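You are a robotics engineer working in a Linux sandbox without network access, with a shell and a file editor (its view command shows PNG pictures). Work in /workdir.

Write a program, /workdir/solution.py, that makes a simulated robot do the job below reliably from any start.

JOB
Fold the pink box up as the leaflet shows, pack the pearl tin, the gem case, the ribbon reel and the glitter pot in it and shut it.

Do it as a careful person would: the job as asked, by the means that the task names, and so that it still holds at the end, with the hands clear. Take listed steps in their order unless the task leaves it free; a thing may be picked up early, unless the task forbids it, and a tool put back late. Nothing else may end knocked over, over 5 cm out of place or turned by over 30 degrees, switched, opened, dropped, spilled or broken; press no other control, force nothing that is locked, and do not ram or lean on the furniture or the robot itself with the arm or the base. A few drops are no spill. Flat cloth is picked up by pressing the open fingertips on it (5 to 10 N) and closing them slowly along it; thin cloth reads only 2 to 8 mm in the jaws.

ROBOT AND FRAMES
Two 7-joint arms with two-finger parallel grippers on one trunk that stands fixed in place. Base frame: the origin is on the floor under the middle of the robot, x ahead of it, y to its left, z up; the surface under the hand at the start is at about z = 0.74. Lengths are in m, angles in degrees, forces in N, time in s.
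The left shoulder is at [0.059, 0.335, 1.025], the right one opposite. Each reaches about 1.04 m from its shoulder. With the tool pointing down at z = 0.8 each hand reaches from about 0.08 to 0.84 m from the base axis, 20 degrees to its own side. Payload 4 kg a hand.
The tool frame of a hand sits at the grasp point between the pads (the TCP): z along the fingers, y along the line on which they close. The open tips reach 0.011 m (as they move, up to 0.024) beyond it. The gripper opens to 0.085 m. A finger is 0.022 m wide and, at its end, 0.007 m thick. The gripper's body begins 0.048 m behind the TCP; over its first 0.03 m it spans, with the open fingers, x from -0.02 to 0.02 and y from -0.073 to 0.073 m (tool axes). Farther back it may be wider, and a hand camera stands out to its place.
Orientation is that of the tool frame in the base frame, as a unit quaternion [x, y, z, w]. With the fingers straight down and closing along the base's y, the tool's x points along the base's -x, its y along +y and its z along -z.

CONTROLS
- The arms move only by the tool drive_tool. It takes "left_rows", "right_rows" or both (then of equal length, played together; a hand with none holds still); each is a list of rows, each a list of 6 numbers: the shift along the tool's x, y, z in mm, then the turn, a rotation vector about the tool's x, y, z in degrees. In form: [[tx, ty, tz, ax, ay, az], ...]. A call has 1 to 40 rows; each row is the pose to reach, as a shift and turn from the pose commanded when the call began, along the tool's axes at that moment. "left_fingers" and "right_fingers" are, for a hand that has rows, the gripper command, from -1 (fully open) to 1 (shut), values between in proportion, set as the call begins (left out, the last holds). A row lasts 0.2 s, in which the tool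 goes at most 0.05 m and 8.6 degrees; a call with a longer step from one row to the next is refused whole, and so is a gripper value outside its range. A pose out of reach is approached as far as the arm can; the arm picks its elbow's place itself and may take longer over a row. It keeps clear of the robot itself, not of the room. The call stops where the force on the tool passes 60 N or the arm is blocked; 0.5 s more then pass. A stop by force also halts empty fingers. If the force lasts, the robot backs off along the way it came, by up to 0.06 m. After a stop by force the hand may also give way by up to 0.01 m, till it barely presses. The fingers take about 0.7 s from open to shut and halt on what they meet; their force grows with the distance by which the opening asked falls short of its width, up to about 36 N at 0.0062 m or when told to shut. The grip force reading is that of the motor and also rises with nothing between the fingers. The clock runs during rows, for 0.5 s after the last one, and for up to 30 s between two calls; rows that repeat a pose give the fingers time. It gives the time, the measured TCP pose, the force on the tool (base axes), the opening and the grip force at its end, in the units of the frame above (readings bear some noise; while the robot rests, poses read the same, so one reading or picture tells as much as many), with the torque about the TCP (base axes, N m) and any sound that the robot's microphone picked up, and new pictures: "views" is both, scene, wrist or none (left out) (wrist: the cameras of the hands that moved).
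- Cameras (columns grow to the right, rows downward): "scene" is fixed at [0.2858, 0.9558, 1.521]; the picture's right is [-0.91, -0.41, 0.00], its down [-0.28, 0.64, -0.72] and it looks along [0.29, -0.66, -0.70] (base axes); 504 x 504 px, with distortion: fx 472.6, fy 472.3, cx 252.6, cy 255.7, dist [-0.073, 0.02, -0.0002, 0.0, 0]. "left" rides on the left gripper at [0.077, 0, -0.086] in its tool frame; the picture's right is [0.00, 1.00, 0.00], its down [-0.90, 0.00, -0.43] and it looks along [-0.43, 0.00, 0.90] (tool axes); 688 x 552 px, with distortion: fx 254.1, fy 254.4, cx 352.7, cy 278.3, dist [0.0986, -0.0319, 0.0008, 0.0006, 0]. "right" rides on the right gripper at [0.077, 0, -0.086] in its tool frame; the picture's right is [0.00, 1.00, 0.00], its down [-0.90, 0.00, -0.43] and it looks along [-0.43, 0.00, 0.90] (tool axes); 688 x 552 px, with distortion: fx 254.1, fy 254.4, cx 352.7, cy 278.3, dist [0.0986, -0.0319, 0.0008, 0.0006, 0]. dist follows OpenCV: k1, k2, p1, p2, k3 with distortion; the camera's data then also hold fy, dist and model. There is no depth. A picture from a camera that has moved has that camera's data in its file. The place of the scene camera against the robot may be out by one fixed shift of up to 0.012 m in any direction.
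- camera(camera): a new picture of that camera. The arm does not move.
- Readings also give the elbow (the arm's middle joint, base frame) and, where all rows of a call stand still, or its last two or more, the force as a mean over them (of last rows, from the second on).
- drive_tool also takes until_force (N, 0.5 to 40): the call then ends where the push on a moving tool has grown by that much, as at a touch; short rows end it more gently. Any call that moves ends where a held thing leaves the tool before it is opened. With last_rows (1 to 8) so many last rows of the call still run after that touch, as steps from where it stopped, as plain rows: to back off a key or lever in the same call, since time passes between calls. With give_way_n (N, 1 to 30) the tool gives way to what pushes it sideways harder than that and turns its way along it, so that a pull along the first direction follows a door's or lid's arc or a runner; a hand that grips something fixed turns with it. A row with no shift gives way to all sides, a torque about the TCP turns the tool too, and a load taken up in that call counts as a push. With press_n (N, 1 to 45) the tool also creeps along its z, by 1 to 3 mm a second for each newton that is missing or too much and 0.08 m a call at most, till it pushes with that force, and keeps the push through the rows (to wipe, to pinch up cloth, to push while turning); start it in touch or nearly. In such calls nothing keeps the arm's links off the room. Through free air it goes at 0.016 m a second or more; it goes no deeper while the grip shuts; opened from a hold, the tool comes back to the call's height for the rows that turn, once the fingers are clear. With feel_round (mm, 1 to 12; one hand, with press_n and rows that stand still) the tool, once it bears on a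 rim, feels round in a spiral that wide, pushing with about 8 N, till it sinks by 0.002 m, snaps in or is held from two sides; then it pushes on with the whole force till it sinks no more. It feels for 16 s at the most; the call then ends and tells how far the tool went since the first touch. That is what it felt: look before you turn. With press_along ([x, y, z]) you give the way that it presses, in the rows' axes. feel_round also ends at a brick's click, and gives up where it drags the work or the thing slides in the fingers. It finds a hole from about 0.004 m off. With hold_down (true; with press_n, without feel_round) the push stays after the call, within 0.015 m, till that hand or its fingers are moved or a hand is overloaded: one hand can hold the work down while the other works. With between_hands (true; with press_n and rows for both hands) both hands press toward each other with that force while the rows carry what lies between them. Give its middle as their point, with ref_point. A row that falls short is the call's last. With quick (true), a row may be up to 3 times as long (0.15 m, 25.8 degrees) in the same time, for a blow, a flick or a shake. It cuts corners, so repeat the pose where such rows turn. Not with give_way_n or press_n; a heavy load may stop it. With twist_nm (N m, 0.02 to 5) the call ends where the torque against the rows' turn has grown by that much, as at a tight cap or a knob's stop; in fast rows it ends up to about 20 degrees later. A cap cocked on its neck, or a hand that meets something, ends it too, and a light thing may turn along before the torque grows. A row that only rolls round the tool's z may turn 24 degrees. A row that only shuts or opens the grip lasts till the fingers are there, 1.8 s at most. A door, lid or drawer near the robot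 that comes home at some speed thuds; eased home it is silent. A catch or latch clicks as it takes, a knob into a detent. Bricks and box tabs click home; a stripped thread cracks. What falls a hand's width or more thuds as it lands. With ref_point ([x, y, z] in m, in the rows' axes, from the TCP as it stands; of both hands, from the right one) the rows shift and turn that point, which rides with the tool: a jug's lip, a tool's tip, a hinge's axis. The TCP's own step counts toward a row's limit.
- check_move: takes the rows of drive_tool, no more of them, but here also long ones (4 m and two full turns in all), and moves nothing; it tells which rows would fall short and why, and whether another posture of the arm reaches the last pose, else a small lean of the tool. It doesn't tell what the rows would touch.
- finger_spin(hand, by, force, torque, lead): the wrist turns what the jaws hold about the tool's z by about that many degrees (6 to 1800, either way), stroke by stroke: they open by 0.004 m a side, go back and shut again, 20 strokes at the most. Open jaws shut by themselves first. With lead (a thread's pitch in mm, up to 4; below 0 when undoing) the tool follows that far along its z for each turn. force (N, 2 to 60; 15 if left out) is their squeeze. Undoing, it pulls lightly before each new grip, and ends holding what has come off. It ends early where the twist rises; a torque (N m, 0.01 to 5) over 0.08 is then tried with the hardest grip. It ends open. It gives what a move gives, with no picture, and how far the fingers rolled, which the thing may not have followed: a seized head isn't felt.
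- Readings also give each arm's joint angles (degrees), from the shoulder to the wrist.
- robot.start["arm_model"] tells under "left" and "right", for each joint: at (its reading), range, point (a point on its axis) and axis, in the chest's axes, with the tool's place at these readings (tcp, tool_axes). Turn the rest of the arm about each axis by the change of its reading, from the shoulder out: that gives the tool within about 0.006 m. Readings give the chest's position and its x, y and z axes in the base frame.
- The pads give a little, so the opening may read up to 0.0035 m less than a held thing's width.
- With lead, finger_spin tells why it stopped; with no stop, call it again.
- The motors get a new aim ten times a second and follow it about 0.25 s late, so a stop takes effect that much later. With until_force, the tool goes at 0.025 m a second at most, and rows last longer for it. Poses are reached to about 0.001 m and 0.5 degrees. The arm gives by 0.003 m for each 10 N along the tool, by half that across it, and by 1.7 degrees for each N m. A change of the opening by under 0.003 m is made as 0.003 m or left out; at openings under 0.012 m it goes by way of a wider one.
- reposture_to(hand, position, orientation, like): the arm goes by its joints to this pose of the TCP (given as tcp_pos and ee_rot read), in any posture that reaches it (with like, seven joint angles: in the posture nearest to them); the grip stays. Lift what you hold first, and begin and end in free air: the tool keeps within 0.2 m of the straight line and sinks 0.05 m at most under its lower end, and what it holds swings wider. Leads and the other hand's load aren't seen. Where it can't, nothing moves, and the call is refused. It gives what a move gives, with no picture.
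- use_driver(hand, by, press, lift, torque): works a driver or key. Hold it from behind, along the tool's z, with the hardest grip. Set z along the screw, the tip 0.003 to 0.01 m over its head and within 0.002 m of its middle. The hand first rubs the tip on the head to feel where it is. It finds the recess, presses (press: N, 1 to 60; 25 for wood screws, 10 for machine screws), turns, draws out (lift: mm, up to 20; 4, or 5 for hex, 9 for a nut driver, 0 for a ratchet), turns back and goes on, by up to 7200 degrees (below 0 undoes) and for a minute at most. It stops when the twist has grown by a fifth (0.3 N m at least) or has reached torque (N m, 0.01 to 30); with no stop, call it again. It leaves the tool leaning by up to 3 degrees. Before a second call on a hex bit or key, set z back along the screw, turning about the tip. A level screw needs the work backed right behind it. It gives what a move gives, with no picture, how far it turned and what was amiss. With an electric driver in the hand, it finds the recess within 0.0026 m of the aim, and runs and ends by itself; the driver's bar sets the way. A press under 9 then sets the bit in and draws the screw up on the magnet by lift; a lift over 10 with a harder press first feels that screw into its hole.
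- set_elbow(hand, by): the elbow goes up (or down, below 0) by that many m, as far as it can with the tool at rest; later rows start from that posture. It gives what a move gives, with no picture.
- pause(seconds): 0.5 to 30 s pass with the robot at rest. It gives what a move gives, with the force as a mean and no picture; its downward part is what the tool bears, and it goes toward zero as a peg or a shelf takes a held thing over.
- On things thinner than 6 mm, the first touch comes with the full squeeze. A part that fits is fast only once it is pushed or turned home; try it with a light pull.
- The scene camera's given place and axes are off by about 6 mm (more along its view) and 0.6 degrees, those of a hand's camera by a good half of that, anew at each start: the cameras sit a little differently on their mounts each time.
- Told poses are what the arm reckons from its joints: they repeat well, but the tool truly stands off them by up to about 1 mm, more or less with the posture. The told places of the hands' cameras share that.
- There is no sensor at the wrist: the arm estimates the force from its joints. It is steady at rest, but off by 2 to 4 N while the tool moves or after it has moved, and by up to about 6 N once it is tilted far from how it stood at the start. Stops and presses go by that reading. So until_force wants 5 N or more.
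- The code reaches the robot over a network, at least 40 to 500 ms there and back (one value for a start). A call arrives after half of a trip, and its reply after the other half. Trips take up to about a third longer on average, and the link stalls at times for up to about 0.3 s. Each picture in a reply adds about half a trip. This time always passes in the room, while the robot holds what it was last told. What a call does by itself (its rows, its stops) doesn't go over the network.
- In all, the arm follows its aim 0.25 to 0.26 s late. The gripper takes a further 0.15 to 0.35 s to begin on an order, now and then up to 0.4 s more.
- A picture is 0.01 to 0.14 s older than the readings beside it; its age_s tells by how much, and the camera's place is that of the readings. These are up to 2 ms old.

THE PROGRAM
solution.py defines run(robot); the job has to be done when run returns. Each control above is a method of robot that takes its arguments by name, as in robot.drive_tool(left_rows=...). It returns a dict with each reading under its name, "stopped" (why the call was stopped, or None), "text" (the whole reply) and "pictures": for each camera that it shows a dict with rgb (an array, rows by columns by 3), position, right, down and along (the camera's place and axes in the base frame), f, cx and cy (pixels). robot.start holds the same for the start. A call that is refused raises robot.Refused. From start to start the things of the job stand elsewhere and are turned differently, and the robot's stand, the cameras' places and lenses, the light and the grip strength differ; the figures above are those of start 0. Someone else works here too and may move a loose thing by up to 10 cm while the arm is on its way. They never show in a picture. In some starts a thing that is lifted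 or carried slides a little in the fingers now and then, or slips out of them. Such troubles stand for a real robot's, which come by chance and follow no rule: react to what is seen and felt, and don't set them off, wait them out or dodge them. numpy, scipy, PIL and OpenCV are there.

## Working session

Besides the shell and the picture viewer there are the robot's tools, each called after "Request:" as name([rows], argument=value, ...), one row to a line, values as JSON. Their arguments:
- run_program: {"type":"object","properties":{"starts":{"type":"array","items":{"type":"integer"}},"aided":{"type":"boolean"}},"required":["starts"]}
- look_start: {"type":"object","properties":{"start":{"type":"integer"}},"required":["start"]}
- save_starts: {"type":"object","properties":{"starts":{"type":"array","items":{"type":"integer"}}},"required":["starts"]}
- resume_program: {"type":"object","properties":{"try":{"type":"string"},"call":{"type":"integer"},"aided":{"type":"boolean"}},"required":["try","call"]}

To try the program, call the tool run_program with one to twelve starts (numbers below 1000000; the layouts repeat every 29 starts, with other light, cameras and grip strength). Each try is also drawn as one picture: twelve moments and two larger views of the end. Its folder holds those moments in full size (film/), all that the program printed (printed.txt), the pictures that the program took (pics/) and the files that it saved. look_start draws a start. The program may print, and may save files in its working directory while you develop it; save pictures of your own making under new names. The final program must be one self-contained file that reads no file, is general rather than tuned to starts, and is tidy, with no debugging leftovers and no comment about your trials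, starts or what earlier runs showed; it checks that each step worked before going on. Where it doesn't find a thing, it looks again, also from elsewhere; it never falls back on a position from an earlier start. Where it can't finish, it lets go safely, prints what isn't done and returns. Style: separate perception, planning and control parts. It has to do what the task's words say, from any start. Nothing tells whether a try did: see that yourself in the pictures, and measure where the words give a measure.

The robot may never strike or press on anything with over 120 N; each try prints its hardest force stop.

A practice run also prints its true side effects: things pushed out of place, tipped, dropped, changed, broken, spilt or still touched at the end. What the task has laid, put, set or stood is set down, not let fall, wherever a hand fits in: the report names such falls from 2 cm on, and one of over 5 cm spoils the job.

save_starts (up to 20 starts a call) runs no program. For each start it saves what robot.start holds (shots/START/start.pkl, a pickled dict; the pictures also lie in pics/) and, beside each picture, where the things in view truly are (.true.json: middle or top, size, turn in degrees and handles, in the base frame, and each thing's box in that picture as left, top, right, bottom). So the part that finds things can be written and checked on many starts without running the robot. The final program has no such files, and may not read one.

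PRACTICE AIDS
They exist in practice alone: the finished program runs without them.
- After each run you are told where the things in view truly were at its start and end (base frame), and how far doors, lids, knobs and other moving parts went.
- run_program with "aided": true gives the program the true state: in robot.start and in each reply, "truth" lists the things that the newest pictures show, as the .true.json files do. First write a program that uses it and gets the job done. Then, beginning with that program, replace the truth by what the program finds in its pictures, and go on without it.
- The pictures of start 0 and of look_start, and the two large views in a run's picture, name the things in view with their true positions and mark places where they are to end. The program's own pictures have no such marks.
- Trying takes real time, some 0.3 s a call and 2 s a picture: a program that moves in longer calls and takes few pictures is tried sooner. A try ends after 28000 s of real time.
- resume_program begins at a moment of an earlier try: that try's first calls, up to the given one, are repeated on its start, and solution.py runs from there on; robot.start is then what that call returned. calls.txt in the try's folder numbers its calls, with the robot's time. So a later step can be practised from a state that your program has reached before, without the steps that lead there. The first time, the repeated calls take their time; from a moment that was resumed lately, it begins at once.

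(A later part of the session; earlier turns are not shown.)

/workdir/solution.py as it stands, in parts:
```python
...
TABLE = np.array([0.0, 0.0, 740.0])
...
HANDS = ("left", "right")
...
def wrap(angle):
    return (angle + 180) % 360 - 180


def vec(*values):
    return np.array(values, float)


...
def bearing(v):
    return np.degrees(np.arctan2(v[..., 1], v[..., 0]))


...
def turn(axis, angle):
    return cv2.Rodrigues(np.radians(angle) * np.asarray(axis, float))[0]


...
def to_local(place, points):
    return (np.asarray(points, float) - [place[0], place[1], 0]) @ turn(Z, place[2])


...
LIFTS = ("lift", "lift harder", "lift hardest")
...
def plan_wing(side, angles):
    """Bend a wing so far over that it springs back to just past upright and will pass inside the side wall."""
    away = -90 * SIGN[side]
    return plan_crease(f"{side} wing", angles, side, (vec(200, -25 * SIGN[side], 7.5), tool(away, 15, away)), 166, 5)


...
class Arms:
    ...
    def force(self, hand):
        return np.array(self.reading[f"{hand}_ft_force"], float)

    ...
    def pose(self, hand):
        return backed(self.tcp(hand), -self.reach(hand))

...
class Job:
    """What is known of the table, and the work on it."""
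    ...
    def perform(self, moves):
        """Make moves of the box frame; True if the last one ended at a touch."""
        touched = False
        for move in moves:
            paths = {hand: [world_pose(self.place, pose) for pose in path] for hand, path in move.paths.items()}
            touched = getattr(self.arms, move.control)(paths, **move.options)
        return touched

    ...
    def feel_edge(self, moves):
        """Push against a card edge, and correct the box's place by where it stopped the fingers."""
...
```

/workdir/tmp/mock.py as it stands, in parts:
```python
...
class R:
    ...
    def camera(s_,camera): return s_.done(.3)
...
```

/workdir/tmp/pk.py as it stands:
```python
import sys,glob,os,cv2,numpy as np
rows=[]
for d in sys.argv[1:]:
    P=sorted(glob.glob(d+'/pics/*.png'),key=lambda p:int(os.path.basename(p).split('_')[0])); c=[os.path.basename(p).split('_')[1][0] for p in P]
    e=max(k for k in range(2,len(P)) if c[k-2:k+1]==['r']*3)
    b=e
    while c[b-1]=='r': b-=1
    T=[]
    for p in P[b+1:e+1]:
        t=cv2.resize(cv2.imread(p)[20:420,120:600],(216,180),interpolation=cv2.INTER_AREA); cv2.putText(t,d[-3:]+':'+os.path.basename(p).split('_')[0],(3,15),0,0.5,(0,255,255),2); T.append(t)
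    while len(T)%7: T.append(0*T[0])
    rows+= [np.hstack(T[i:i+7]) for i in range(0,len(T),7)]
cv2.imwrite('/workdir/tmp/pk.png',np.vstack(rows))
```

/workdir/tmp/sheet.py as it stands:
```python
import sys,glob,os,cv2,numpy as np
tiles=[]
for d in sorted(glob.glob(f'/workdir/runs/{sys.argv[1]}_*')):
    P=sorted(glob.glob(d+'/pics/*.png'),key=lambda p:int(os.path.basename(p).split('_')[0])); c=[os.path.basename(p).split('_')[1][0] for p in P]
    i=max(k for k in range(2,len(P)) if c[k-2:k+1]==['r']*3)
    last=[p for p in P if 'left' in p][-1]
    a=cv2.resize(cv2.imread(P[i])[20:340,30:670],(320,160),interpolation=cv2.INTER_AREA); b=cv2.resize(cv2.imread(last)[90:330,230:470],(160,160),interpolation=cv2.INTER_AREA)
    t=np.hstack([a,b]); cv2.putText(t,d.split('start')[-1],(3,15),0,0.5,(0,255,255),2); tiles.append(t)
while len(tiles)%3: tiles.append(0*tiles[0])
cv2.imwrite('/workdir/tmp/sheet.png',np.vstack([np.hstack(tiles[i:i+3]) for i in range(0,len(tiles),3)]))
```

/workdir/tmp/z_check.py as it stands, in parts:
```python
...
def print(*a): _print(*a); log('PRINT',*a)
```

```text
truly, at the start (base frame, m): pink box middle [0.474, 0.222, 0.741], turned -122.0 degrees; pearl tin middle [0.392, -0.008, 0.754], turned -56.0 degrees; pink box inside top [0.475, 0.221, 0.743], turned -122.0 degrees; gem case middle [0.439, -0.077, 0.754], turned -56.0 degrees; ribbon reel middle [0.323, -0.055, 0.754], turned -56.0 degrees; glitter pot middle [0.37, -0.124, 0.754], turned -56.0 degrees; pink box back wall middle [0.555, 0.17, 0.741], turned to -0.0 degrees (shut 90.0, open 0.0); pink box left side middle [0.533, 0.315, 0.741], turned to 0.0 degrees (shut 90.0, open 0.0); pink box right side middle [0.414, 0.128, 0.741], turned to 0.0 degrees (shut 90.0, open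 0.0); pink box left back ear middle [0.613, 0.264, 0.741], turned to 0.0 degrees (shut 90.0, open 0.0); pink box front wall middle [0.393, 0.273, 0.741], turned to -0.0 degrees (shut 90.0, open 0.0); pink box right back ear middle [0.495, 0.077, 0.741], turned to 0.0 degrees (shut 90.0, open 0.0); pink box lid middle [0.631, 0.122, 0.741], turned to 0.0 degrees (shut 90.0, open 0.0); pink box wall top middle [0.37, 0.288, 0.741], turned to -0.0 degrees (shut 90.0, open 0.0); pink box left front ear middle [0.451, 0.367, 0.741], turned to -0.0 degrees (shut 90.0, open 0.0); pink box right front ear middle [0.332, 0.181, 0.741], turned to -0.0 degrees (shut 90.0, open 0.0)
truly, at the end (base frame, m): pink box right lid wing middle [0.42, 0.09, 0.769], turned to 97.8 degrees (shut 90.0, open 0.0); pink box left lid wing middle [0.426, 0.249, 0.769], turned to 98.0 degrees (shut 90.0, open 0.0); pink box right side middle [0.415, 0.084, 0.766], turned to 90.3 degrees (shut 90.0, open 0.0); pink box left side middle [0.421, 0.257, 0.766], turned to 89.6 degrees (shut 90.0, open 0.0); pink box lid middle [0.425, 0.17, 0.787], turned to 94.2 degrees (shut 90.0, open 0.0); pink box back wall middle [0.491, 0.167, 0.766], turned to 87.7 degrees (shut 90.0, open 0.0); pink box wall top middle [0.35, 0.172, 0.79], turned to 85.3 degrees (shut 90.0, open 0.0); pink box inner wall middle [0.353, 0.172, 0.766], turned to 93.8 degrees (shut 90.0, open 0.0); pink box front wall middle [0.346, 0.173, 0.766], turned to 89.4 degrees (shut 90.0, open 0.0); supplies tray middle [0.381, -0.066, 0.745], turned -56.0 degrees; box leaflet middle [0.775, 0.518, 0.873], turned -79.0 degrees
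truly, parts that move: pink box back wall turns from 90 (shut) to 0 (open) degrees: -0 at the start, -0.3 to 91.3 on the way, 87.7 at the end; pink box left side turns from 90 (shut) to 0 (open) degrees: 0 at the start, 0 to 146.4 on the way, 89.6 at the end; pink box right side turns from 90 (shut) to 0 (open) degrees: 0 at the start, 0 to 146.5 on the way, 90.3 at the end; pink box left back ear turns from 90 (shut) to 0 (open) degrees: 0 at the start, -27.9 to 168.2 on the way, 91.7 at the end; pink box front wall turns from 90 (shut) to 0 (open) degrees: -0 at the start, -0.1 to 90.7 on the way, 89.4 at the end; pink box right back ear turns from 90 (shut) to 0 (open) degrees: 0 at the start, -27.9 to 168.9 on the way, 91.8 at the end; pink box lid turns from 90 (shut) to 0 (open) degrees: 0 at the start, -0.3 to 94.2 on the way, 94.2 at the end; pink box wall top turns from 90 (shut) to 0 (open) degrees: -0 at the start, -0 to 87.1 on the way, 85.3 at the end

start 292: the program ran to its end; ended at 928 s after 442 calls; force stops 0; side effects: none; picture: runs/092_start292/film.png
truly, at the start (base frame, m): pink box middle [0.565, 0.209, 0.742], turned -128.0 degrees; pearl tin middle [0.546, -0.024, 0.754], turned -68.0 degrees; pink box inside top [0.566, 0.208, 0.743], turned -128.0 degrees; gem case middle [0.578, -0.102, 0.754], turned -68.0 degrees; ribbon reel middle [0.468, -0.056, 0.754], turned -68.0 degrees; glitter pot middle [0.5, -0.134, 0.754], turned -68.0 degrees; pink box front wall middle [0.49, 0.268, 0.742], turned to -0.0 degrees (shut 90.0, open 0.0); pink box wall top middle [0.469, 0.285, 0.741], turned to 0.0 degrees (shut 90.0, open 0.0); pink box inner wall middle [0.447, 0.302, 0.741], turned to 0.0 degrees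 (shut 90.0, open 0.0); pink box right front ear middle [0.42, 0.183, 0.742], turned to -0.0 degrees (shut 90.0, open 0.0); pink box left front ear middle [0.557, 0.356, 0.742], turned to -0.0 degrees (shut 90.0, open 0.0); pink box right side middle [0.496, 0.122, 0.742], turned to -0.0 degrees (shut 90.0, open 0.0); pink box left side middle [0.634, 0.295, 0.742], turned to -0.0 degrees (shut 90.0, open 0.0); supplies tray middle [0.523, -0.079, 0.745], turned -68.0 degrees; pink box back wall middle [0.64, 0.149, 0.742], turned to 0.0 degrees (shut 90.0, open 0.0); pink box right back ear middle [0.571, 0.063, 0.741], turned to 0.0 degrees (shut 90.0, open 0.0)
truly, at the end (base frame, m): pink box right lid wing middle [0.406, 0.109, 0.77], turned to 96.7 degrees (shut 90.0, open 0.0); pink box left lid wing middle [0.407, 0.268, 0.77], turned to 98.5 degrees (shut 90.0, open 0.0); pink box right side middle [0.402, 0.102, 0.766], turned to 89.6 degrees (shut 90.0, open 0.0); pink box left side middle [0.402, 0.275, 0.766], turned to 89.6 degrees (shut 90.0, open 0.0); pink box lid middle [0.409, 0.189, 0.788], turned to 93.6 degrees (shut 90.0, open 0.0); pink box back wall middle [0.475, 0.188, 0.766], turned to 87.9 degrees (shut 90.0, open 0.0); pink box wall top middle [0.333, 0.189, 0.79], turned to 84.5 degrees (shut 90.0, open 0.0); pink box lid flap middle [0.342, 0.189, 0.766], turned to 86.1 degrees (shut 90.0, open 0.0); pink box inner wall middle [0.337, 0.189, 0.767], turned to 94.6 degrees (shut 90.0, open 0.0); pink box front wall middle [0.33, 0.189, 0.766], turned to 89.4 degrees (shut 90.0, open 0.0); supplies tray middle [0.523, -0.079, 0.745], turned -68.0 degrees
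truly, parts that move: pink box front wall turns from 90 (shut) to 0 (open) degrees: -0 at the start, -0 to 90.6 on the way, 89.4 at the end; pink box wall top turns from 90 (shut) to 0 (open) degrees: 0 at the start, -0.1 to 86.5 on the way, 84.5 at the end; pink box inner wall turns from 90 (shut) to 0 (open) degrees: 0 at the start, -0.1 to 132.5 on the way, 94.6 at the end; pink box right front ear turns from 90 (shut) to 0 (open) degrees: -0 at the start, -27.9 to 145.6 on the way, 89.6 at the end; pink box left front ear turns from 90 (shut) to 0 (open) degrees: -0 at the start, -22.9 to 147.7 on the way, 89.6 at the end; pink box right side turns from 90 (shut) to 0 (open) degrees: -0 at the start, -0 to 146.7 on the way, 89.6 at the end; pink box left side turns from 90 (shut) to 0 (open) degrees: -0 at the start, -0 to 144.3 on the way, 89.6 at the end; pink box back wall turns from 90 (shut) to 0 (open) degrees: 0 at the start, -0.7 to 91.8 on the way, 87.9 at the end
shut the lid: the box has been moved

start 306: the program ran to its end; ended at 1112 s after 456 calls; force stops 0; side effects: none; picture: runs/092_start306/film.png
truly, at the start (base frame, m): pink box middle [0.494, 0.212, 0.741], turned 30.0 degrees; pearl tin middle [0.41, -0.104, 0.754], turned 10.0 degrees; pink box inside top [0.493, 0.214, 0.743], turned 30.0 degrees; gem case middle [0.493, -0.09, 0.754], turned 10.0 degrees; ribbon reel middle [0.424, -0.187, 0.754], turned 10.0 degrees; glitter pot middle [0.507, -0.173, 0.754], turned 10.0 degrees; supplies tray middle [0.459, -0.138, 0.745], turned 10.0 degrees; pink box front wall middle [0.542, 0.129, 0.741], turned to -0.0 degrees (shut 90.0, open 0.0); pink box right side middle [0.59, 0.268, 0.741], turned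 to 0.0 degrees (shut 90.0, open 0.0); pink box back wall middle [0.446, 0.295, 0.741], turned to -0.0 degrees (shut 90.0, open 0.0); pink box wall top middle [0.555, 0.106, 0.741], turned to -0.0 degrees (shut 90.0, open 0.0); pink box left side middle [0.398, 0.157, 0.741], turned to 0.0 degrees (shut 90.0, open 0.0); pink box right front ear middle [0.638, 0.183, 0.741], turned to -0.0 degrees (shut 90.0, open 0.0); pink box inner wall middle [0.569, 0.082, 0.741], turned to 0.0 degrees (shut 90.0, open 0.0); pink box left front ear middle [0.447, 0.073, 0.741], turned to -0.0 degrees (shut 90.0, open 0.0); pink box right back ear middle [0.542, 0.35, 0.741], turned to 0.0 degrees (shut 90.0, open 0.0)
truly, at the end (base frame, m): pink box right lid wing middle [0.412, 0.066, 0.77], turned to 97.8 degrees (shut 90.0, open 0.0); pink box left lid wing middle [0.411, 0.225, 0.77], turned to 97.9 degrees (shut 90.0, open 0.0); pink box right side middle [0.408, 0.058, 0.766], turned to 89.4 degrees (shut 90.0, open 0.0); pink box left side middle [0.406, 0.232, 0.766], turned to 89.4 degrees (shut 90.0, open 0.0); pink box lid middle [0.414, 0.145, 0.788], turned to 93.6 degrees (shut 90.0, open 0.0); pink box back wall middle [0.48, 0.146, 0.766], turned to 87.5 degrees (shut 90.0, open 0.0); pink box wall top middle [0.339, 0.145, 0.79], turned to 83.4 degrees (shut 90.0, open 0.0); pink box lid flap middle [0.347, 0.145, 0.767], turned to 86.1 degrees (shut 90.0, open 0.0); pink box inner wall middle [0.342, 0.145, 0.767], turned to 95.7 degrees (shut 90.0, open 0.0); pink box front wall middle [0.335, 0.145, 0.766], turned to 89.4 degrees (shut 90.0, open 0.0); supplies tray middle [0.459, -0.138, 0.745], turned 10.0 degrees
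truly, parts that move: pink box front wall turns from 90 (shut) to 0 (open) degrees: -0 at the start, -0.1 to 90.7 on the way, 89.4 at the end; pink box right side turns from 90 (shut) to 0 (open) degrees: 0 at the start, 0 to 146.7 on the way, 89.4 at the end; pink box back wall turns from 90 (shut) to 0 (open) degrees: -0 at the start, -0.7 to 92 on the way, 87.5 at the end; pink box wall top turns from 90 (shut) to 0 (open) degrees: -0 at the start, -0 to 84.3 on the way, 83.4 at the end; pink box left side turns from 90 (shut) to 0 (open) degrees: 0 at the start, 0 to 146.6 on the way, 89.4 at the end; pink box right front ear turns from 90 (shut) to 0 (open) degrees: -0 at the start, -27.9 to 149.9 on the way, 89.6 at the end; pink box inner wall turns from 90 (shut) to 0 (open) degrees: 0 at the start, 0 to 137.6 on the way, 95.7 at the end; pink box left front ear turns from 90 (shut) to 0 (open) degrees: -0 at the start, -27.9 to 146.6 on the way, 89.6 at the end

start 291: the program ran to its end; ended at 916 s after 440 calls; force stops 0; side effects: none; picture: runs/092_start291/film.png
truly, at the start (base frame, m): pink box middle [0.53, 0.14, 0.741], turned -12.0 degrees; pearl tin middle [0.534, -0.214, 0.754], turned 71.0 degrees; pink box inside top [0.53, 0.142, 0.743], turned -12.0 degrees; gem case middle [0.561, -0.135, 0.754], turned 71.0 degrees; ribbon reel middle [0.613, -0.241, 0.754], turned 71.0 degrees; glitter pot middle [0.64, -0.162, 0.754], turned 71.0 degrees; supplies tray middle [0.587, -0.188, 0.745], turned 71.0 degrees; pink box left side middle [0.422, 0.164, 0.741], turned to 0.0 degrees (shut 90.0, open 0.0); pink box left front ear middle [0.401, 0.069, 0.741], turned to -0.0 degrees (shut 90.0, open 0.0); pink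 box left back ear middle [0.443, 0.257, 0.741], turned to 0.0 degrees (shut 90.0, open 0.0); pink box front wall middle [0.509, 0.047, 0.741], turned to -0.0 degrees (shut 90.0, open 0.0); pink box back wall middle [0.551, 0.234, 0.741], turned to -0.0 degrees (shut 90.0, open 0.0); pink box wall top middle [0.503, 0.02, 0.741], turned to -0.0 degrees (shut 90.0, open 0.0); pink box inner wall middle [0.498, -0.006, 0.741], turned to 0.0 degrees (shut 90.0, open 0.0); pink box left lid wing middle [0.473, 0.347, 0.741], turned to 0.0 degrees (shut 90.0, open 0.0); pink box right side middle [0.638, 0.117, 0.741], turned to 0.0 degrees (shut 90.0, open 0.0)
truly, at the end (base frame, m): pink box right lid wing middle [0.421, 0.076, 0.771], turned to 96.9 degrees (shut 90.0, open 0.0); pink box left lid wing middle [0.419, 0.235, 0.771], turned to 97.9 degrees (shut 90.0, open 0.0); pink box right side middle [0.417, 0.069, 0.766], turned to 89.4 degrees (shut 90.0, open 0.0); pink box left side middle [0.415, 0.242, 0.766], turned to 89.4 degrees (shut 90.0, open 0.0); pink box lid middle [0.423, 0.155, 0.789], turned to 93.2 degrees (shut 90.0, open 0.0); pink box back wall middle [0.488, 0.156, 0.766], turned to 87.6 degrees (shut 90.0, open 0.0); pink box wall top middle [0.347, 0.154, 0.79], turned to 86.3 degrees (shut 90.0, open 0.0); pink box lid flap middle [0.356, 0.154, 0.768], turned to 86.5 degrees (shut 90.0, open 0.0); pink box inner wall middle [0.351, 0.154, 0.766], turned to 92.9 degrees (shut 90.0, open 0.0); pink box front wall middle [0.344, 0.154, 0.766], turned to 89.4 degrees (shut 90.0, open 0.0); supplies tray middle [0.587, -0.188, 0.745], turned 71.0 degrees
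truly, parts that move: pink box left side turns from 90 (shut) to 0 (open) degrees: 0 at the start, 0 to 147.8 on the way, 89.4 at the end; pink box left front ear turns from 90 (shut) to 0 (open) degrees: -0 at the start, -32.8 to 149.8 on the way, 89.6 at the end; pink box left back ear turns from 90 (shut) to 0 (open) degrees: 0 at the start, -32.7 to 171.4 on the way, 91.1 at the end; pink box front wall turns from 90 (shut) to 0 (open) degrees: -0 at the start, -0.1 to 90.7 on the way, 89.4 at the end; pink box back wall turns from 90 (shut) to 0 (open) degrees: -0 at the start, -0.7 to 91.4 on the way, 87.6 at the end; pink box wall top turns from 90 (shut) to 0 (open) degrees: -0 at the start, -1.1 to 88.5 on the way, 86.3 at the end; pink box inner wall turns from 90 (shut) to 0 (open) degrees: 0 at the start, -0.7 to 131.7 on the way, 92.9 at the end; pink box left lid wing turns from 90 (shut) to 0 (open) degrees: 0 at the start, 0 to 167.6 on the way, 97.9 at the end

start 293: the program ran to its end; ended at 858 s after 433 calls; force stops 0; side effects: none; picture: runs/092_start293/film.png
truly, at the start (base frame, m): pink box middle [0.473, 0.016, 0.741], turned -86.0 degrees; pearl tin middle [0.479, -0.29, 0.754], turned 172.0 degrees; pink box inside top [0.474, 0.016, 0.743], turned -86.0 degrees; gem case middle [0.396, -0.278, 0.754], turned 172.0 degrees; ribbon reel middle [0.491, -0.207, 0.754], turned 172.0 degrees; glitter pot middle [0.408, -0.195, 0.754], turned 172.0 degrees; pink box front wall middle [0.377, 0.01, 0.741], turned to -0.0 degrees (shut 90.0, open 0.0); pink box wall top middle [0.35, 0.008, 0.741], turned to -0.0 degrees (shut 90.0, open 0.0); pink box inner wall middle [0.323, 0.006, 0.741], turned to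 0.0 degrees (shut 90.0, open 0.0); pink box left front ear middle [0.368, 0.12, 0.741], turned to -0.0 degrees (shut 90.0, open 0.0); pink box right front ear middle [0.383, -0.101, 0.741], turned to -0.0 degrees (shut 90.0, open 0.0); pink box left side middle [0.465, 0.127, 0.741], turned to 0.0 degrees (shut 90.0, open 0.0); pink box right side middle [0.48, -0.094, 0.741], turned to 0.0 degrees (shut 90.0, open 0.0); pink box back wall middle [0.568, 0.022, 0.741], turned to -0.0 degrees (shut 90.0, open 0.0); pink box left back ear middle [0.56, 0.133, 0.741], turned to 0.0 degrees (shut 90.0, open 0.0); pink box right back ear middle [0.575, -0.088, 0.741], turned to 0.0 degrees (shut 90.0, open 0.0)
truly, at the end (base frame, m): pink box right lid wing middle [0.397, -0.023, 0.77], turned to 96.9 degrees (shut 90.0, open 0.0); pink box left lid wing middle [0.385, 0.136, 0.77], turned to 95.2 degrees (shut 90.0, open 0.0); pink box right side middle [0.393, -0.031, 0.766], turned to 89.4 degrees (shut 90.0, open 0.0); pink box left side middle [0.38, 0.142, 0.766], turned to 89.4 degrees (shut 90.0, open 0.0); pink box lid middle [0.393, 0.056, 0.788], turned to 93.5 degrees (shut 90.0, open 0.0); pink box back wall middle [0.459, 0.061, 0.766], turned to 87.6 degrees (shut 90.0, open 0.0); pink box wall top middle [0.318, 0.05, 0.79], turned to 81.2 degrees (shut 90.0, open 0.0); pink box inner wall middle [0.322, 0.051, 0.767], turned to 97.8 degrees (shut 90.0, open 0.0); pink box front wall middle [0.315, 0.05, 0.766], turned to 89.5 degrees (shut 90.0, open 0.0); supplies tray middle [0.444, -0.242, 0.745], turned 172.0 degrees
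truly, parts that move: pink box front wall turns from 90 (shut) to 0 (open) degrees: -0 at the start, -0 to 90.7 on the way, 89.5 at the end; pink box wall top turns from 90 (shut) to 0 (open) degrees: -0 at the start, -0 to 83 on the way, 81.2 at the end; pink box inner wall turns from 90 (shut) to 0 (open) degrees: 0 at the start, 0 to 136 on the way, 97.8 at the end; pink box left front ear turns from 90 (shut) to 0 (open) degrees: -0 at the start, -27.9 to 146.3 on the way, 89.6 at the end; pink box right front ear turns from 90 (shut) to 0 (open) degrees: -0 at the start, -27.9 to 148.3 on the way, 89.6 at the end; pink box left side turns from 90 (shut) to 0 (open) degrees: 0 at the start, 0 to 146.5 on the way, 89.4 at the end; pink box right side turns from 90 (shut) to 0 (open) degrees: 0 at the start, 0 to 146.7 on the way, 89.4 at the end; pink box back wall turns from 90 (shut) to 0 (open) degrees: -0 at the start, -0.8 to 92.4 on the way, 87.6 at the end

start 298: the program ran to its end; ended at 914 s after 459 calls; force stops 0; side effects: none; picture: runs/092_start298/film.png
truly, at the start (base frame, m): pink box middle [0.498, 0.17, 0.741], turned 35.0 degrees; pearl tin middle [0.441, -0.094, 0.754], turned 0.0 degrees; pink box inside top [0.497, 0.171, 0.743], turned 35.0 degrees; gem case middle [0.525, -0.094, 0.754], turned 0.0 degrees; ribbon reel middle [0.442, -0.178, 0.754], turned 0.0 degrees; glitter pot middle [0.526, -0.178, 0.754], turned 0.0 degrees; pink box back wall middle [0.444, 0.248, 0.741], turned to -0.0 degrees (shut 90.0, open 0.0); pink box right side middle [0.589, 0.232, 0.741], turned to -0.0 degrees (shut 90.0, open 0.0); pink box front wall middle [0.552, 0.091, 0.741], turned to -0.0 degrees (shut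 90.0, open 0.0); pink box right back ear middle [0.535, 0.311, 0.741], turned to 0.0 degrees (shut 90.0, open 0.0); supplies tray middle [0.483, -0.136, 0.745], turned 0.0 degrees; pink box left side middle [0.407, 0.107, 0.741], turned to 0.0 degrees (shut 90.0, open 0.0); pink box wall top middle [0.568, 0.068, 0.741], turned to -0.0 degrees (shut 90.0, open 0.0); pink box right front ear middle [0.644, 0.152, 0.741], turned to -0.0 degrees (shut 90.0, open 0.0); pink box left back ear middle [0.353, 0.185, 0.741], turned to 0.0 degrees (shut 90.0, open 0.0); pink box inner wall middle [0.583, 0.046, 0.741], turned to -0.0 degrees (shut 90.0, open 0.0)
truly, at the end (base frame, m): pink box right lid wing middle [0.405, 0.029, 0.769], turned to 96.2 degrees (shut 90.0, open 0.0); pink box left lid wing middle [0.39, 0.187, 0.769], turned to 99.0 degrees (shut 90.0, open 0.0); pink box right side middle [0.401, 0.022, 0.766], turned to 89.7 degrees (shut 90.0, open 0.0); pink box left side middle [0.385, 0.194, 0.766], turned to 90.1 degrees (shut 90.0, open 0.0); pink box lid middle [0.4, 0.109, 0.787], turned to 94.3 degrees (shut 90.0, open 0.0); pink box back wall middle [0.466, 0.115, 0.766], turned to 87.5 degrees (shut 90.0, open 0.0); pink box wall top middle [0.325, 0.102, 0.79], turned to 85.1 degrees (shut 90.0, open 0.0); pink box lid flap middle [0.333, 0.102, 0.766], turned to 85.2 degrees (shut 90.0, open 0.0); pink box inner wall middle [0.329, 0.102, 0.766], turned to 94.1 degrees (shut 90.0, open 0.0); pink box front wall middle [0.322, 0.101, 0.766], turned to 89.4 degrees (shut 90.0, open 0.0); supplies tray middle [0.483, -0.136, 0.745], turned 0.0 degrees; box leaflet middle [0.804, 0.4, 0.873], turned -77.0 degrees
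truly, parts that move: pink box back wall turns from 90 (shut) to 0 (open) degrees: -0 at the start, -0.6 to 91.3 on the way, 87.5 at the end; pink box right side turns from 90 (shut) to 0 (open) degrees: -0 at the start, -0 to 146.7 on the way, 89.7 at the end; pink box front wall turns from 90 (shut) to 0 (open) degrees: -0 at the start, -0 to 90.7 on the way, 89.4 at the end; pink box right back ear turns from 90 (shut) to 0 (open) degrees: 0 at the start, -27.9 to 170.8 on the way, 89.4 at the end; pink box left side turns from 90 (shut) to 0 (open) degrees: 0 at the start, 0 to 147.6 on the way, 90.1 at the end; pink box wall top turns from 90 (shut) to 0 (open) degrees: -0 at the start, -0.1 to 88.1 on the way, 85.1 at the end; pink box right front ear turns from 90 (shut) to 0 (open) degrees: -0 at the start, -27.9 to 149.4 on the way, 89.6 at the end; pink box left back ear turns from 90 (shut) to 0 (open) degrees: 0 at the start, -32 to 169.3 on the way, 89.4 at the end
```

```bash
cd /workdir && cp solution.py bak/solution_092.py && cp -r src bak/src_092 && python3 tmp/sheet.py 092 && python3 tmp/pk.py runs/092_start304 runs/092_start292
```

```text
(no output)
```

View /workdir/tmp/sheet.png

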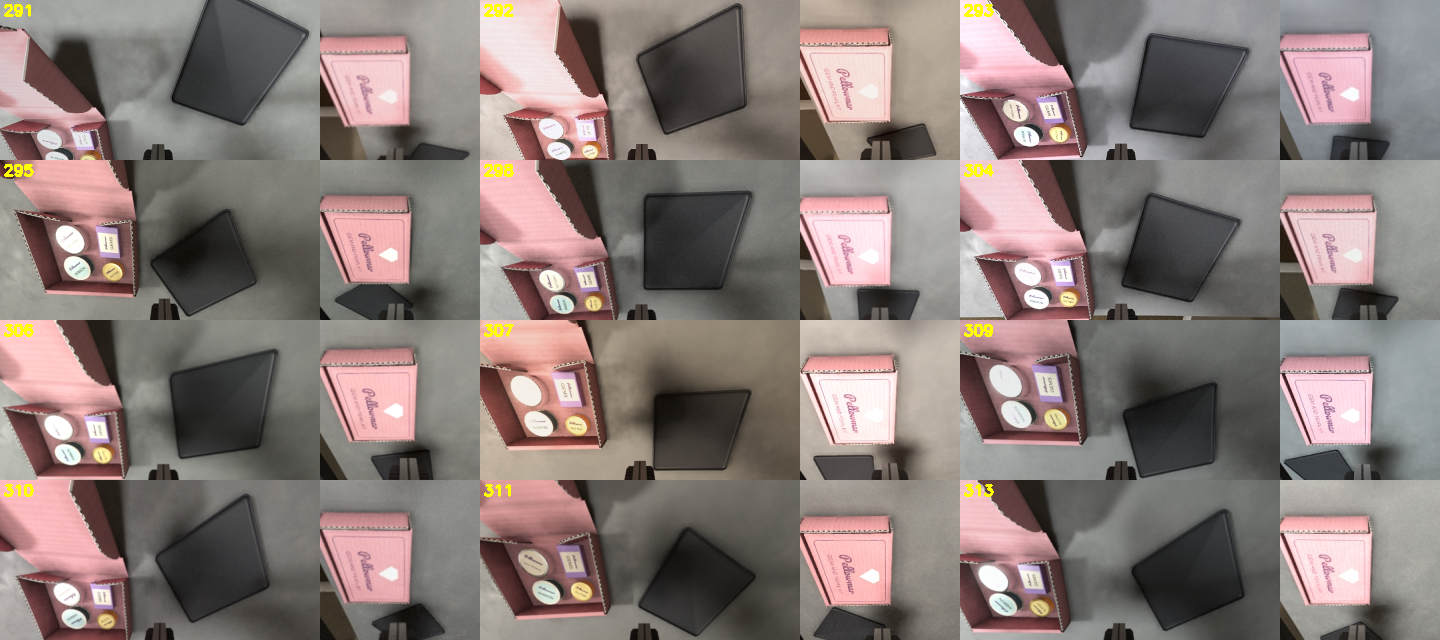

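View /workdir/tmp/pk.png

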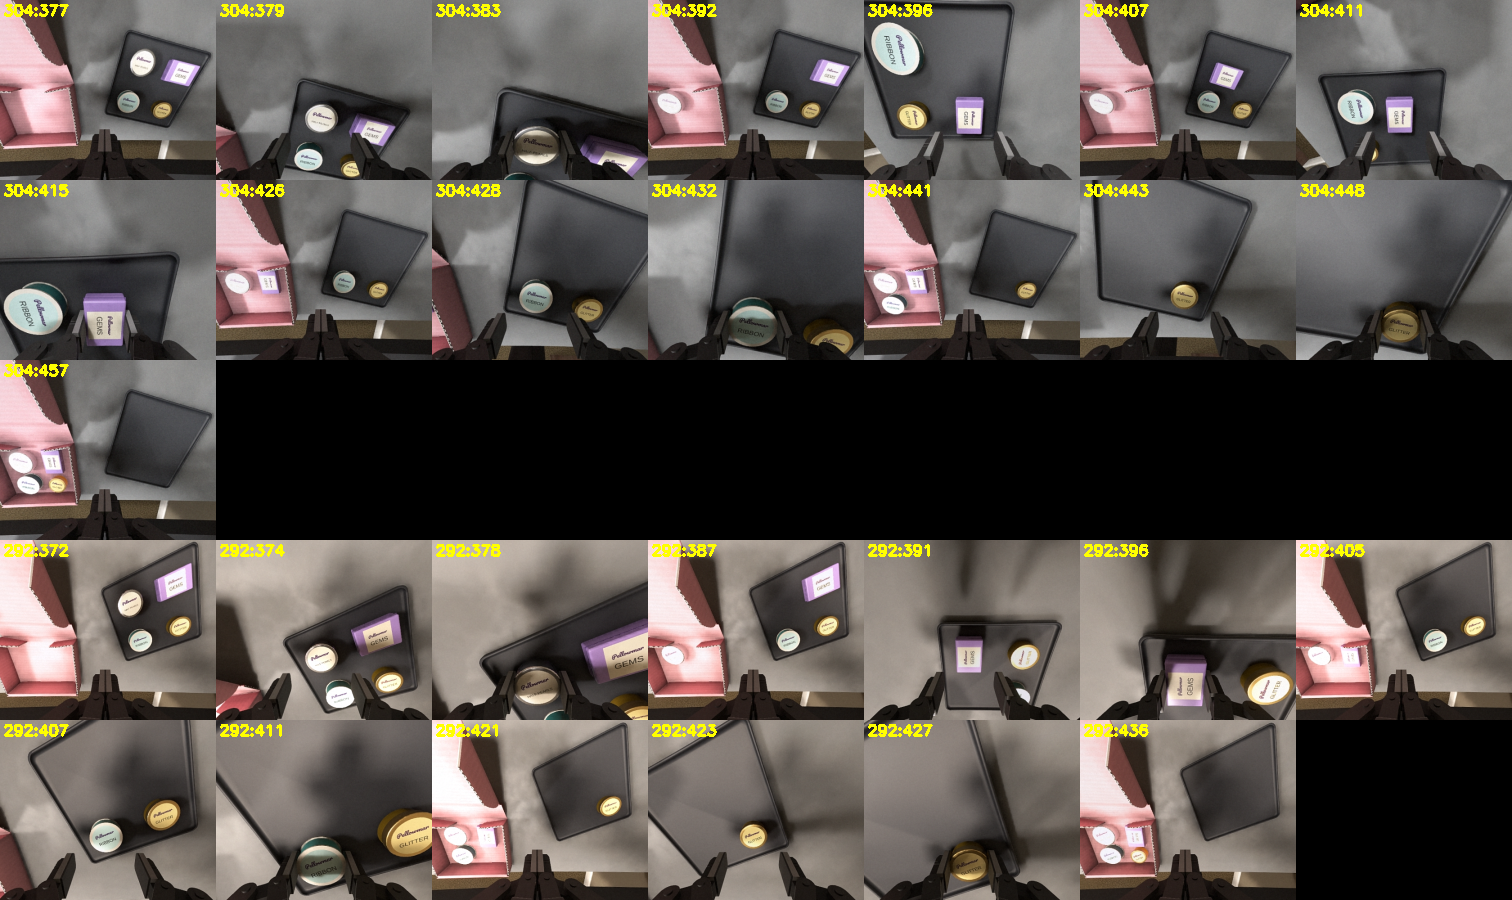

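```bash
cd /workdir && cat tmp/mkres.py tmp/z_res.py tmp/z_trace.py tmp/z_peek.py; awk '{printf "%s:%s ", $1, substr($4,1,3)}' runs/092_start313/calls.txt | fold -w 200 | sed -n 9,14p
```

```text
# usage: mkres.py RUNDIR 'title part' [nsteps] -> tmp/z_res.py ; prints call number
import sys
st=[eval(l) for l in open(sys.argv[1]+'/states.txt')]
s=[x for x in st if sys.argv[2] in x[1]][0]
n=int(sys.argv[3]) if len(sys.argv)>3 else 99
open('tmp/z_res.py','w').write(f'''
STATE={s!r}
def run(robot):
    job=Job(robot); D.job=job; D.calls=STATE[0]; D.inner=False
    job.place=vec(*STATE[2]); job.angles=dict(STATE[3]); job.room=Room(vec(*STATE[4][0]),vec(*STATE[4][1]),STATE[4][2]); job.mounts={{k:vec(*v) for k,v in STATE[5].items()}}
    job.arms.opening={{h:0.0 if job.arms.width(h)<2 else job.arms.width(h) for h in HANDS}}
    steps=list_steps(job); i=[k for k,s in enumerate(steps) if s.title==STATE[1]][0]
    for k in range(i,min(len(steps),i+{n})): job.carry_out(steps[k],steps[k+1:])
''')
print('call',s[0],s[1])

STATE=(23, 'fold up the left side', [493.6932192425678, 211.85262335025826, 120.02610568473487], {'tabs': 0.0}, ([463.2, -137.6, 9.900000000000006], [724.7199999999999, 368.32, -7.840000000000003], 247.0), {'scene': [8.074378652642975, 6.524963152957806, 0.2967479596784385, -0.2805296927449419, -0.07615555622237133, -0.09663207335843972], 'left': [-0.9173062605227692, 3.35525625185647, -0.6984418569884687, 0.09016930054501557, 0.0652939714784038, -0.10316576990080613], 'right': [-0.17008196206225146, 4.560590023910641, -1.8689762010065158, 0.37933196299271627, 0.07824578416799059, 0.05361120576454588]})
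def run(robot):
    job=Job(robot); D.job=job; D.calls=STATE[0]; D.inner=False
    job.place=vec(*STATE[2]); job.angles=dict(STATE[3]); job.room=Room(vec(*STATE[4][0]),vec(*STATE[4][1]),STATE[4][2]); job.mounts={k:vec(*v) for k,v in STATE[5].items()}
    job.arms.opening={h:0.0 if job.arms.width(h)<2 else job.arms.width(h) for h in HANDS}
    steps=list_steps(job); i=[k for k,s in enumerate(steps) if s.title==STATE[1]][0]
    for k in range(i,min(len(steps),i+1)): job.carry_out(steps[k],steps[k+1:])
_perform=Job.perform
D.tracing=False; D.k=0
def note(self,label):
    self.arms.call('camera',camera='scene'); tp,tA=true_state(D.T)
    log('  ',label,'box',np.round(to_local(self.place,vec(*tp[:2],0))[:2],1),round(tp[2]-self.place[2],1),' '.join(f"{SH[n]} {tA.get(n,999):.0f}" for n in WATCH),*[np.round(self.arms.force(h)@turn(Z,self.place[2])).astype(int) for h in HANDS],*[np.round(to_local(self.place,self.arms.pose(h)[0])).astype(int) for h in HANDS])
def perform(self,moves):
    t=False
    for m in moves:
        n=len(next(iter(m.paths.values()),[]))
        if D.tracing and m.control=='drive' and n>CHUNK:
            for i in range(0,n,CHUNK):
                t=_perform(self,[Move('drive',{h:p[i:i+CHUNK] for h,p in m.paths.items()},m.options)]); note(self,f'via{i}')
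            continue
        t=_perform(self,[m])
        if D.tracing: note(self,m.control+' '+'+'.join(m.paths))
    return t
Job.perform=perform
_carry2=Job.carry_out
def carry_out(self,step,later):
    global CHUNK
    k=[v for t,v in TRACE.items() if t in step.title]
    D.tracing=bool(k); CHUNK=k[0] if k else 99
    _carry2(self,step,later)
Job.carry_out=carry_out
WATCH=['left side']
TRACE={'side':99}
def run(robot):
    np.set_printoptions(suppress=True)
    job=Job(robot); job.place=vec(493.69,211.85,120.03); arms=job.arms
    arms.opening={h:0.0 for h in HANDS}
    plan=plan_side('left',{},'right')
    def show(tag):
        r=robot.camera(camera='scene'); T={t['name']:t for t in r['truth']}
        w=T.get('pink box left side',{}).get('now'); b=to_local(P0,vec(*(1000*np.array(T['pink box']['centre'][:2])),0))
        p,ax=arms.pose('right'); R=turn(Z,-P0[2])@ax
        print(tag,w,'box',np.round(b[:2]),np.round(arms.force('left')@turn(Z,P0[2])),np.round(arms.force('right')@turn(Z,P0[2]),1),np.round(to_local(P0,p),1),np.round(Rotation.from_matrix(R@tool(90).T).as_rotvec(degrees=True),1))
    P0=job.place.copy()
    show('start')
    job.perform(plan['hold'][:1]); show('held'); job.perform(plan['hold'][1:]); show('braced')
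    job.feel_edge(plan['feel']); show('felt')
    path=plan['lift'][0].paths['right']
    for i in range(1,14):
        job.perform([drive('right',[path[i]],5)]); show((i,round(path[i][0][2])))
dri 215:cam 216:cam 217:dri 218:dri 219:dri 220:dri 221:dri 222:pau 223:dri 224:dri 225:dri 226:dri 227:dri 228:dri 229:rep 230:dri 231:cam 232:cam 233:dri 234:cam 235:cam 236:dri 237:dri 238:dri 239:
dri 240:dri 241:dri 242:dri 243:dri 244:dri 245:dri 246:dri 247:dri 248:dri 249:dri 250:dri 251:dri 252:dri 253:dri 254:dri 255:dri 256:dri 257:cam 258:cam 259:dri 260:cam 261:cam 262:dri 263:dri 264:
dri 265:dri 266:dri 267:dri 268:dri 269:pau 270:dri 271:dri 272:dri 273:dri 274:dri 275:cam 276:cam 277:dri 278:cam 279:cam 280:dri 281:dri 282:dri 283:dri 284:dri 285:dri 286:dri 287:pau 288:dri 289:
dri 290:dri 291:dri 292:dri 293:cam 294:cam 295:dri 296:dri 297:dri 298:rep 299:dri 300:cam 301:dri 302:dri 303:dri 304:dri 305:dri 306:dri 307:dri 308:rep 309:dri 310:cam 311:cam 312:dri 313:rep 314:
dri 315:cam 316:cam 317:dri 318:dri 319:dri 320:dri 321:dri 322:dri 323:dri 324:dri 325:dri 326:dri 327:dri 328:dri 329:rep 330:dri 331:cam 332:cam 333:dri 334:dri 335:rep 336:dri 337:cam 338:cam 339:
dri 340:dri 341:dri 342:dri 343:dri 344:dri 345:dri 346:dri 347:rep 348:dri 349:cam 350:cam 351:dri 352:rep 353:dri 354:dri 355:dri 356:rep 357:dri 358:cam 359:dri 360:cam 361:dri 362:dri 363:dri 364:
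```

```bash
cd /workdir && cat > tmp/z_peek.py <<'E'
BRACE=True
def run(robot):
    np.set_printoptions(suppress=True)
    job=Job(robot); arms=job.arms
    arms.opening={h:0.0 for h in HANDS}
    plan=plan_wing('left',{})
    lt,la=plan['reach'][0].paths['left'][0]; wt,wa=arms.pose('left')
    hd=wrap(bearing(wa[:,0])-bearing(la[:,0])); job.place=vec(*(wt-turn(Z,hd)@lt)[:2],hd)
    P0=job.place.copy(); print(P0)
    def show(tag):
        r=robot.camera(camera='scene'); T={t['name']:t for t in r['truth']}
        w=T.get('pink box left lid wing',{}); b=T.get('pink box lid')
        b=np.round(to_local(P0,1000*np.array(b['centre'])-TABLE),1) if b else None
        p,ax=arms.pose('left')
        print(tag,w.get('now'),'lid',b,np.round(arms.force('right')@turn(Z,P0[2])),np.round(arms.force('left')@turn(Z,P0[2]),1),np.round(to_local(P0,p),1))
    show('start')
    job.perform(plan['hold'][:1]); show('held')
    if BRACE: job.perform(plan['hold'][1:]); show('braced')
    for phase in LIFTS[:2]:
        job.feel_edge(plan['feel']); show('felt')
        job.perform(plan[phase]); show(phase)
        if arms.force('left')@turn(Z,P0[2])[:,1]>4: break
        job.perform(plan['withdraw'])
E
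python3 build.py tmp/z_peek.py; tail -n 3 solution.py; cat build.py
```

```text
1786 lines
        job.perform(plan[phase]); show(phase)
        if arms.force('left')@turn(Z,P0[2])[:,1]>4: break
        job.perform(plan['withdraw'])
import glob,sys
files=sorted(glob.glob('/workdir/src/[a-y]_*.py'))
text=''.join(open(f).read() for f in files)
for extra in sys.argv[1:]: text+='\n\n'+open(extra).read()
compile(text,'solution.py','exec')
open('/workdir/solution.py','w').write(text)
print(len(text.splitlines()),'lines')
```

Request:
resume_program(try="092_start313", call=235, aided=true)

```text
start 313: the program ran to its end; ended at 549 s after 18 calls; force stops 0; side effects: kit box lid is still touched; picture: runs/093_start313/film.png
truly, at the start (base frame, m): pink box middle [0.5, 0.104, 0.741], turned -110.0 degrees; pearl tin middle [0.37, -0.178, 0.754], turned 31.0 degrees; pink box inside top [0.502, 0.103, 0.743], turned -110.0 degrees; gem case middle [0.442, -0.136, 0.754], turned 31.0 degrees; ribbon reel middle [0.413, -0.251, 0.754], turned 31.0 degrees; glitter pot middle [0.485, -0.208, 0.754], turned 31.0 degrees; pink box left side middle [0.537, 0.208, 0.741], turned to 0.0 degrees (shut 90.0, open 0.0); pink box left front ear middle [0.446, 0.241, 0.741], turned to -0.0 degrees (shut 90.0, open 0.0); pink box front wall middle [0.41, 0.136, 0.741], turned to -0.0 degrees (shut 90.0, open 0.0); pink box left back ear middle [0.627, 0.176, 0.741], turned to 0.0 degrees (shut 90.0, open 0.0); pink box back wall middle [0.591, 0.072, 0.741], turned to -0.0 degrees (shut 90.0, open 0.0); pink box wall top middle [0.384, 0.145, 0.741], turned to -0.0 degrees (shut 90.0, open 0.0); pink box inner wall middle [0.359, 0.154, 0.741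], turned to 0.0 degrees (shut 90.0, open 0.0); pink box right side middle [0.463, 0.0, 0.741], turned to 0.0 degrees (shut 90.0, open 0.0); pink box left lid wing middle [0.712, 0.135, 0.741], turned to 0.0 degrees (shut 90.0, open 0.0); pink box right front ear middle [0.372, 0.033, 0.741], turned to -0.0 degrees (shut 90.0, open 0.0)
truly, at the end (base frame, m): pink box middle [0.48, 0.12, 0.792], turned -90.0 degrees; pearl tin middle [0.37, -0.178, 0.754], turned 31.0 degrees; pink box inside top [0.483, 0.12, 0.792], turned -90.0 degrees; gem case middle [0.442, -0.136, 0.754], turned 31.0 degrees; ribbon reel middle [0.413, -0.251, 0.754], turned 31.0 degrees; glitter pot middle [0.485, -0.208, 0.754], turned 31.0 degrees; pink box lid middle [0.646, 0.119, 0.741], turned to 0.1 degrees (shut 90.0, open 0.0); pink box left lid wing middle [0.649, 0.219, 0.742], turned to 1.5 degrees (shut 90.0, open 0.0); pink box right lid wing middle [0.648, 0.019, 0.741], turned to 0.4 degrees (shut 90.0, open 0.0); pink box lid flap middle [0.732, 0.119, 0.741], turned to 0.2 degrees (shut 90.0, open 0.0); pink box back wall middle [0.555, 0.12, 0.741], turned to 44.5 degrees (shut 90.0, open 0.0); pink box right back ear middle [0.542, 0.06, 0.765], turned to 101.4 degrees (shut 90.0, open 0.0); pink box left back ear middle [0.543, 0.18, 0.764], turned to 99.5 degrees (shut 90.0, open 0.0); pink box left side middle [0.498, 0.207, 0.809], turned to 89.4 degrees (shut 90.0, open 0.0); pink box right side middle [0.497, 0.033, 0.809], turned to 89.6 degrees (shut 90.0, open 0.0); pink box wall top middle [0.466, 0.12, 0.874], turned to 82.4 degrees (shut 90.0, open 0.0)
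truly, parts that move: pink box left side turns from 90 (shut) to 0 (open) degrees: 0 at the start, 0 to 146.5 on the way, 89.4 at the end; pink box left front ear turns from 90 (shut) to 0 (open) degrees: -0 at the start, -27.9 to 147.1 on the way, 89.6 at the end; pink box front wall turns from 90 (shut) to 0 (open) degrees: -0 at the start, -0.1 to 90.7 on the way, 89.4 at the end; pink box left back ear turns from 90 (shut) to 0 (open) degrees: 0 at the start, -27.9 to 170.1 on the way, 99.5 at the end; pink box back wall turns from 90 (shut) to 0 (open) degrees: -0 at the start, -0.7 to 91.4 on the way, 44.5 at the end; pink box wall top turns from 90 (shut) to 0 (open) degrees: -0 at the start, -0 to 84.4 on the way, 82.4 at the end; pink box inner wall turns from 90 (shut) to 0 (open) degrees: 0 at the start, 0 to 134.9 on the way, 96.6 at the end; pink box right side turns from 90 (shut) to 0 (open) degrees: 0 at the start, 0 to 146.8 on the way, 89.6 at the end
[458.9462694  120.28753143  -0.40520649]
start 0.1 lid [186.1   0.    2. ] [2. 1. 1.] [-0.6 -0.5 -0.8] [200.  145.  100.2]
held 0.1 lid [187.1   0.    1. ] [-9. -6. 28.] [-0.9 -0.  -0.5] [199.2 144.9  99.7]
braced 0.1 lid [187.1   0.    1. ] [ -8. -10.  40.] [-1.1  0.1 -0.4] [199.  144.8  99.9]
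felt 0.0 lid [187.1   0.    1. ] [-8. -9. 40.] [-4.4 10.8  4.4] [200.6 133.3   0.5]
lift 0.1 lid [187.1   0.    1. ] [-8. -9. 39.] [-2.3 -0.5 -1.9] [200.2 117.6  21.2]
felt 0.0 lid [187.1   0.    1. ] [-7. -9. 39.] [-1.8 10.5  5. ] [200.3 133.3   0.6]
lift harder 1.5 lid [187.1   0.    1. ] [-7. -9. 39.] [-0.4  1.7 -1.5] [199.6 117.7  20.8]
```

```bash
cd /workdir && sed -i 's/^BRACE=True/BRACE=False/' tmp/z_peek.py && python3 build.py tmp/z_peek.py
```

```text
1786 lines
```

Request:
resume_program(try="092_start313", call=235, aided=true)

```text
start 313: the program ran to its end; ended at 548 s after 16 calls; force stops 0; side effects: kit box lid is still touched; picture: runs/094_start313/film.png
truly, at the start (base frame, m): pink box middle [0.5, 0.104, 0.741], turned -110.0 degrees; pearl tin middle [0.37, -0.178, 0.754], turned 31.0 degrees; pink box inside top [0.502, 0.103, 0.743], turned -110.0 degrees; gem case middle [0.442, -0.136, 0.754], turned 31.0 degrees; ribbon reel middle [0.413, -0.251, 0.754], turned 31.0 degrees; glitter pot middle [0.485, -0.208, 0.754], turned 31.0 degrees; pink box left side middle [0.537, 0.208, 0.741], turned to 0.0 degrees (shut 90.0, open 0.0); pink box left front ear middle [0.446, 0.241, 0.741], turned to -0.0 degrees (shut 90.0, open 0.0); pink box front wall middle [0.41, 0.136, 0.741], turned to -0.0 degrees (shut 90.0, open 0.0); pink box left back ear middle [0.627, 0.176, 0.741], turned to 0.0 degrees (shut 90.0, open 0.0); pink box back wall middle [0.591, 0.072, 0.741], turned to -0.0 degrees (shut 90.0, open 0.0); pink box wall top middle [0.384, 0.145, 0.741], turned to -0.0 degrees (shut 90.0, open 0.0); pink box inner wall middle [0.359, 0.154, 0.741], turned to 0.0 degrees (shut 90.0, open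 0.0); pink box right side middle [0.463, 0.0, 0.741], turned to 0.0 degrees (shut 90.0, open 0.0); pink box left lid wing middle [0.712, 0.135, 0.741], turned to 0.0 degrees (shut 90.0, open 0.0); pink box right front ear middle [0.372, 0.033, 0.741], turned to -0.0 degrees (shut 90.0, open 0.0)
truly, at the end (base frame, m): pink box middle [0.481, 0.121, 0.792], turned -90.0 degrees; pearl tin middle [0.37, -0.178, 0.754], turned 31.0 degrees; pink box inside top [0.483, 0.121, 0.792], turned -90.0 degrees; gem case middle [0.442, -0.136, 0.754], turned 31.0 degrees; ribbon reel middle [0.413, -0.251, 0.754], turned 31.0 degrees; glitter pot middle [0.485, -0.208, 0.754], turned 31.0 degrees; pink box lid middle [0.647, 0.12, 0.741], turned to 0.1 degrees (shut 90.0, open 0.0); pink box left lid wing middle [0.65, 0.22, 0.741], turned to 0.1 degrees (shut 90.0, open 0.0); pink box right lid wing middle [0.649, 0.02, 0.741], turned to 0.4 degrees (shut 90.0, open 0.0); pink box lid flap middle [0.733, 0.119, 0.741], turned to 0.2 degrees (shut 90.0, open 0.0); pink box back wall middle [0.556, 0.12, 0.741], turned to 44.5 degrees (shut 90.0, open 0.0); pink box right back ear middle [0.543, 0.06, 0.765], turned to 101.4 degrees (shut 90.0, open 0.0); pink box left back ear middle [0.544, 0.18, 0.764], turned to 99.5 degrees (shut 90.0, open 0.0); pink box left side middle [0.499, 0.207, 0.809], turned to 89.4 degrees (shut 90.0, open 0.0); pink box right side middle [0.498, 0.034, 0.809], turned to 89.6 degrees (shut 90.0, open 0.0); pink box wall top middle [0.466, 0.121, 0.874], turned to 82.4 degrees (shut 90.0, open 0.0)
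truly, parts that move: pink box left side turns from 90 (shut) to 0 (open) degrees: 0 at the start, 0 to 89.5 on the way, 89.4 at the end; pink box left front ear turns from 90 (shut) to 0 (open) degrees: -0 at the start, -0 to -0 on the way, -0 at the end; pink box front wall turns from 90 (shut) to 0 (open) degrees: -0 at the start, -0 to -0 on the way, -0 at the end; pink box left back ear turns from 90 (shut) to 0 (open) degrees: 0 at the start, 0 to 99.5 on the way, 99.5 at the end; pink box back wall turns from 90 (shut) to 0 (open) degrees: -0 at the start, -0 to 44.6 on the way, 44.5 at the end; pink box wall top turns from 90 (shut) to 0 (open) degrees: -0 at the start, -0 to 82.4 on the way, 82.4 at the end; pink box inner wall turns from 90 (shut) to 0 (open) degrees: 0 at the start, 0 to 0 on the way, 0 at the end; pink box right side turns from 90 (shut) to 0 (open) degrees: 0 at the start, 0 to 89.6 on the way, 89.6 at the end
[458.9462694  120.28753143  -0.40520649]
start 0.1 lid [186.1   0.    2. ] [2. 1. 1.] [-0.6 -0.5 -0.8] [200.  145.  100.2]
held 0.1 lid [187.1   0.    1. ] [-10.  -6.  27.] [-0.9 -0.  -0.4] [199.2 144.9  99.7]
felt 0.0 lid [187.1   1.    1. ] [-14.  -9.  38.] [-2.  10.6  4.9] [201.5 133.6   0.5]
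lift 0.1 lid [187.1   1.    1. ] [-14.  -9.  38.] [ 0.1 -0.9 -1. ] [200.3 118.   21.1]
felt 0.0 lid [188.1   1.    1. ] [-13.  -8.  38.] [-2.3  9.9  4.8] [200.9 133.7   0.4]
lift harder 0.1 lid [188.1   1.    1. ] [-13.  -9.  39.] [-2.3 -1.2 -2.3] [199.9 118.2  21.2]
```

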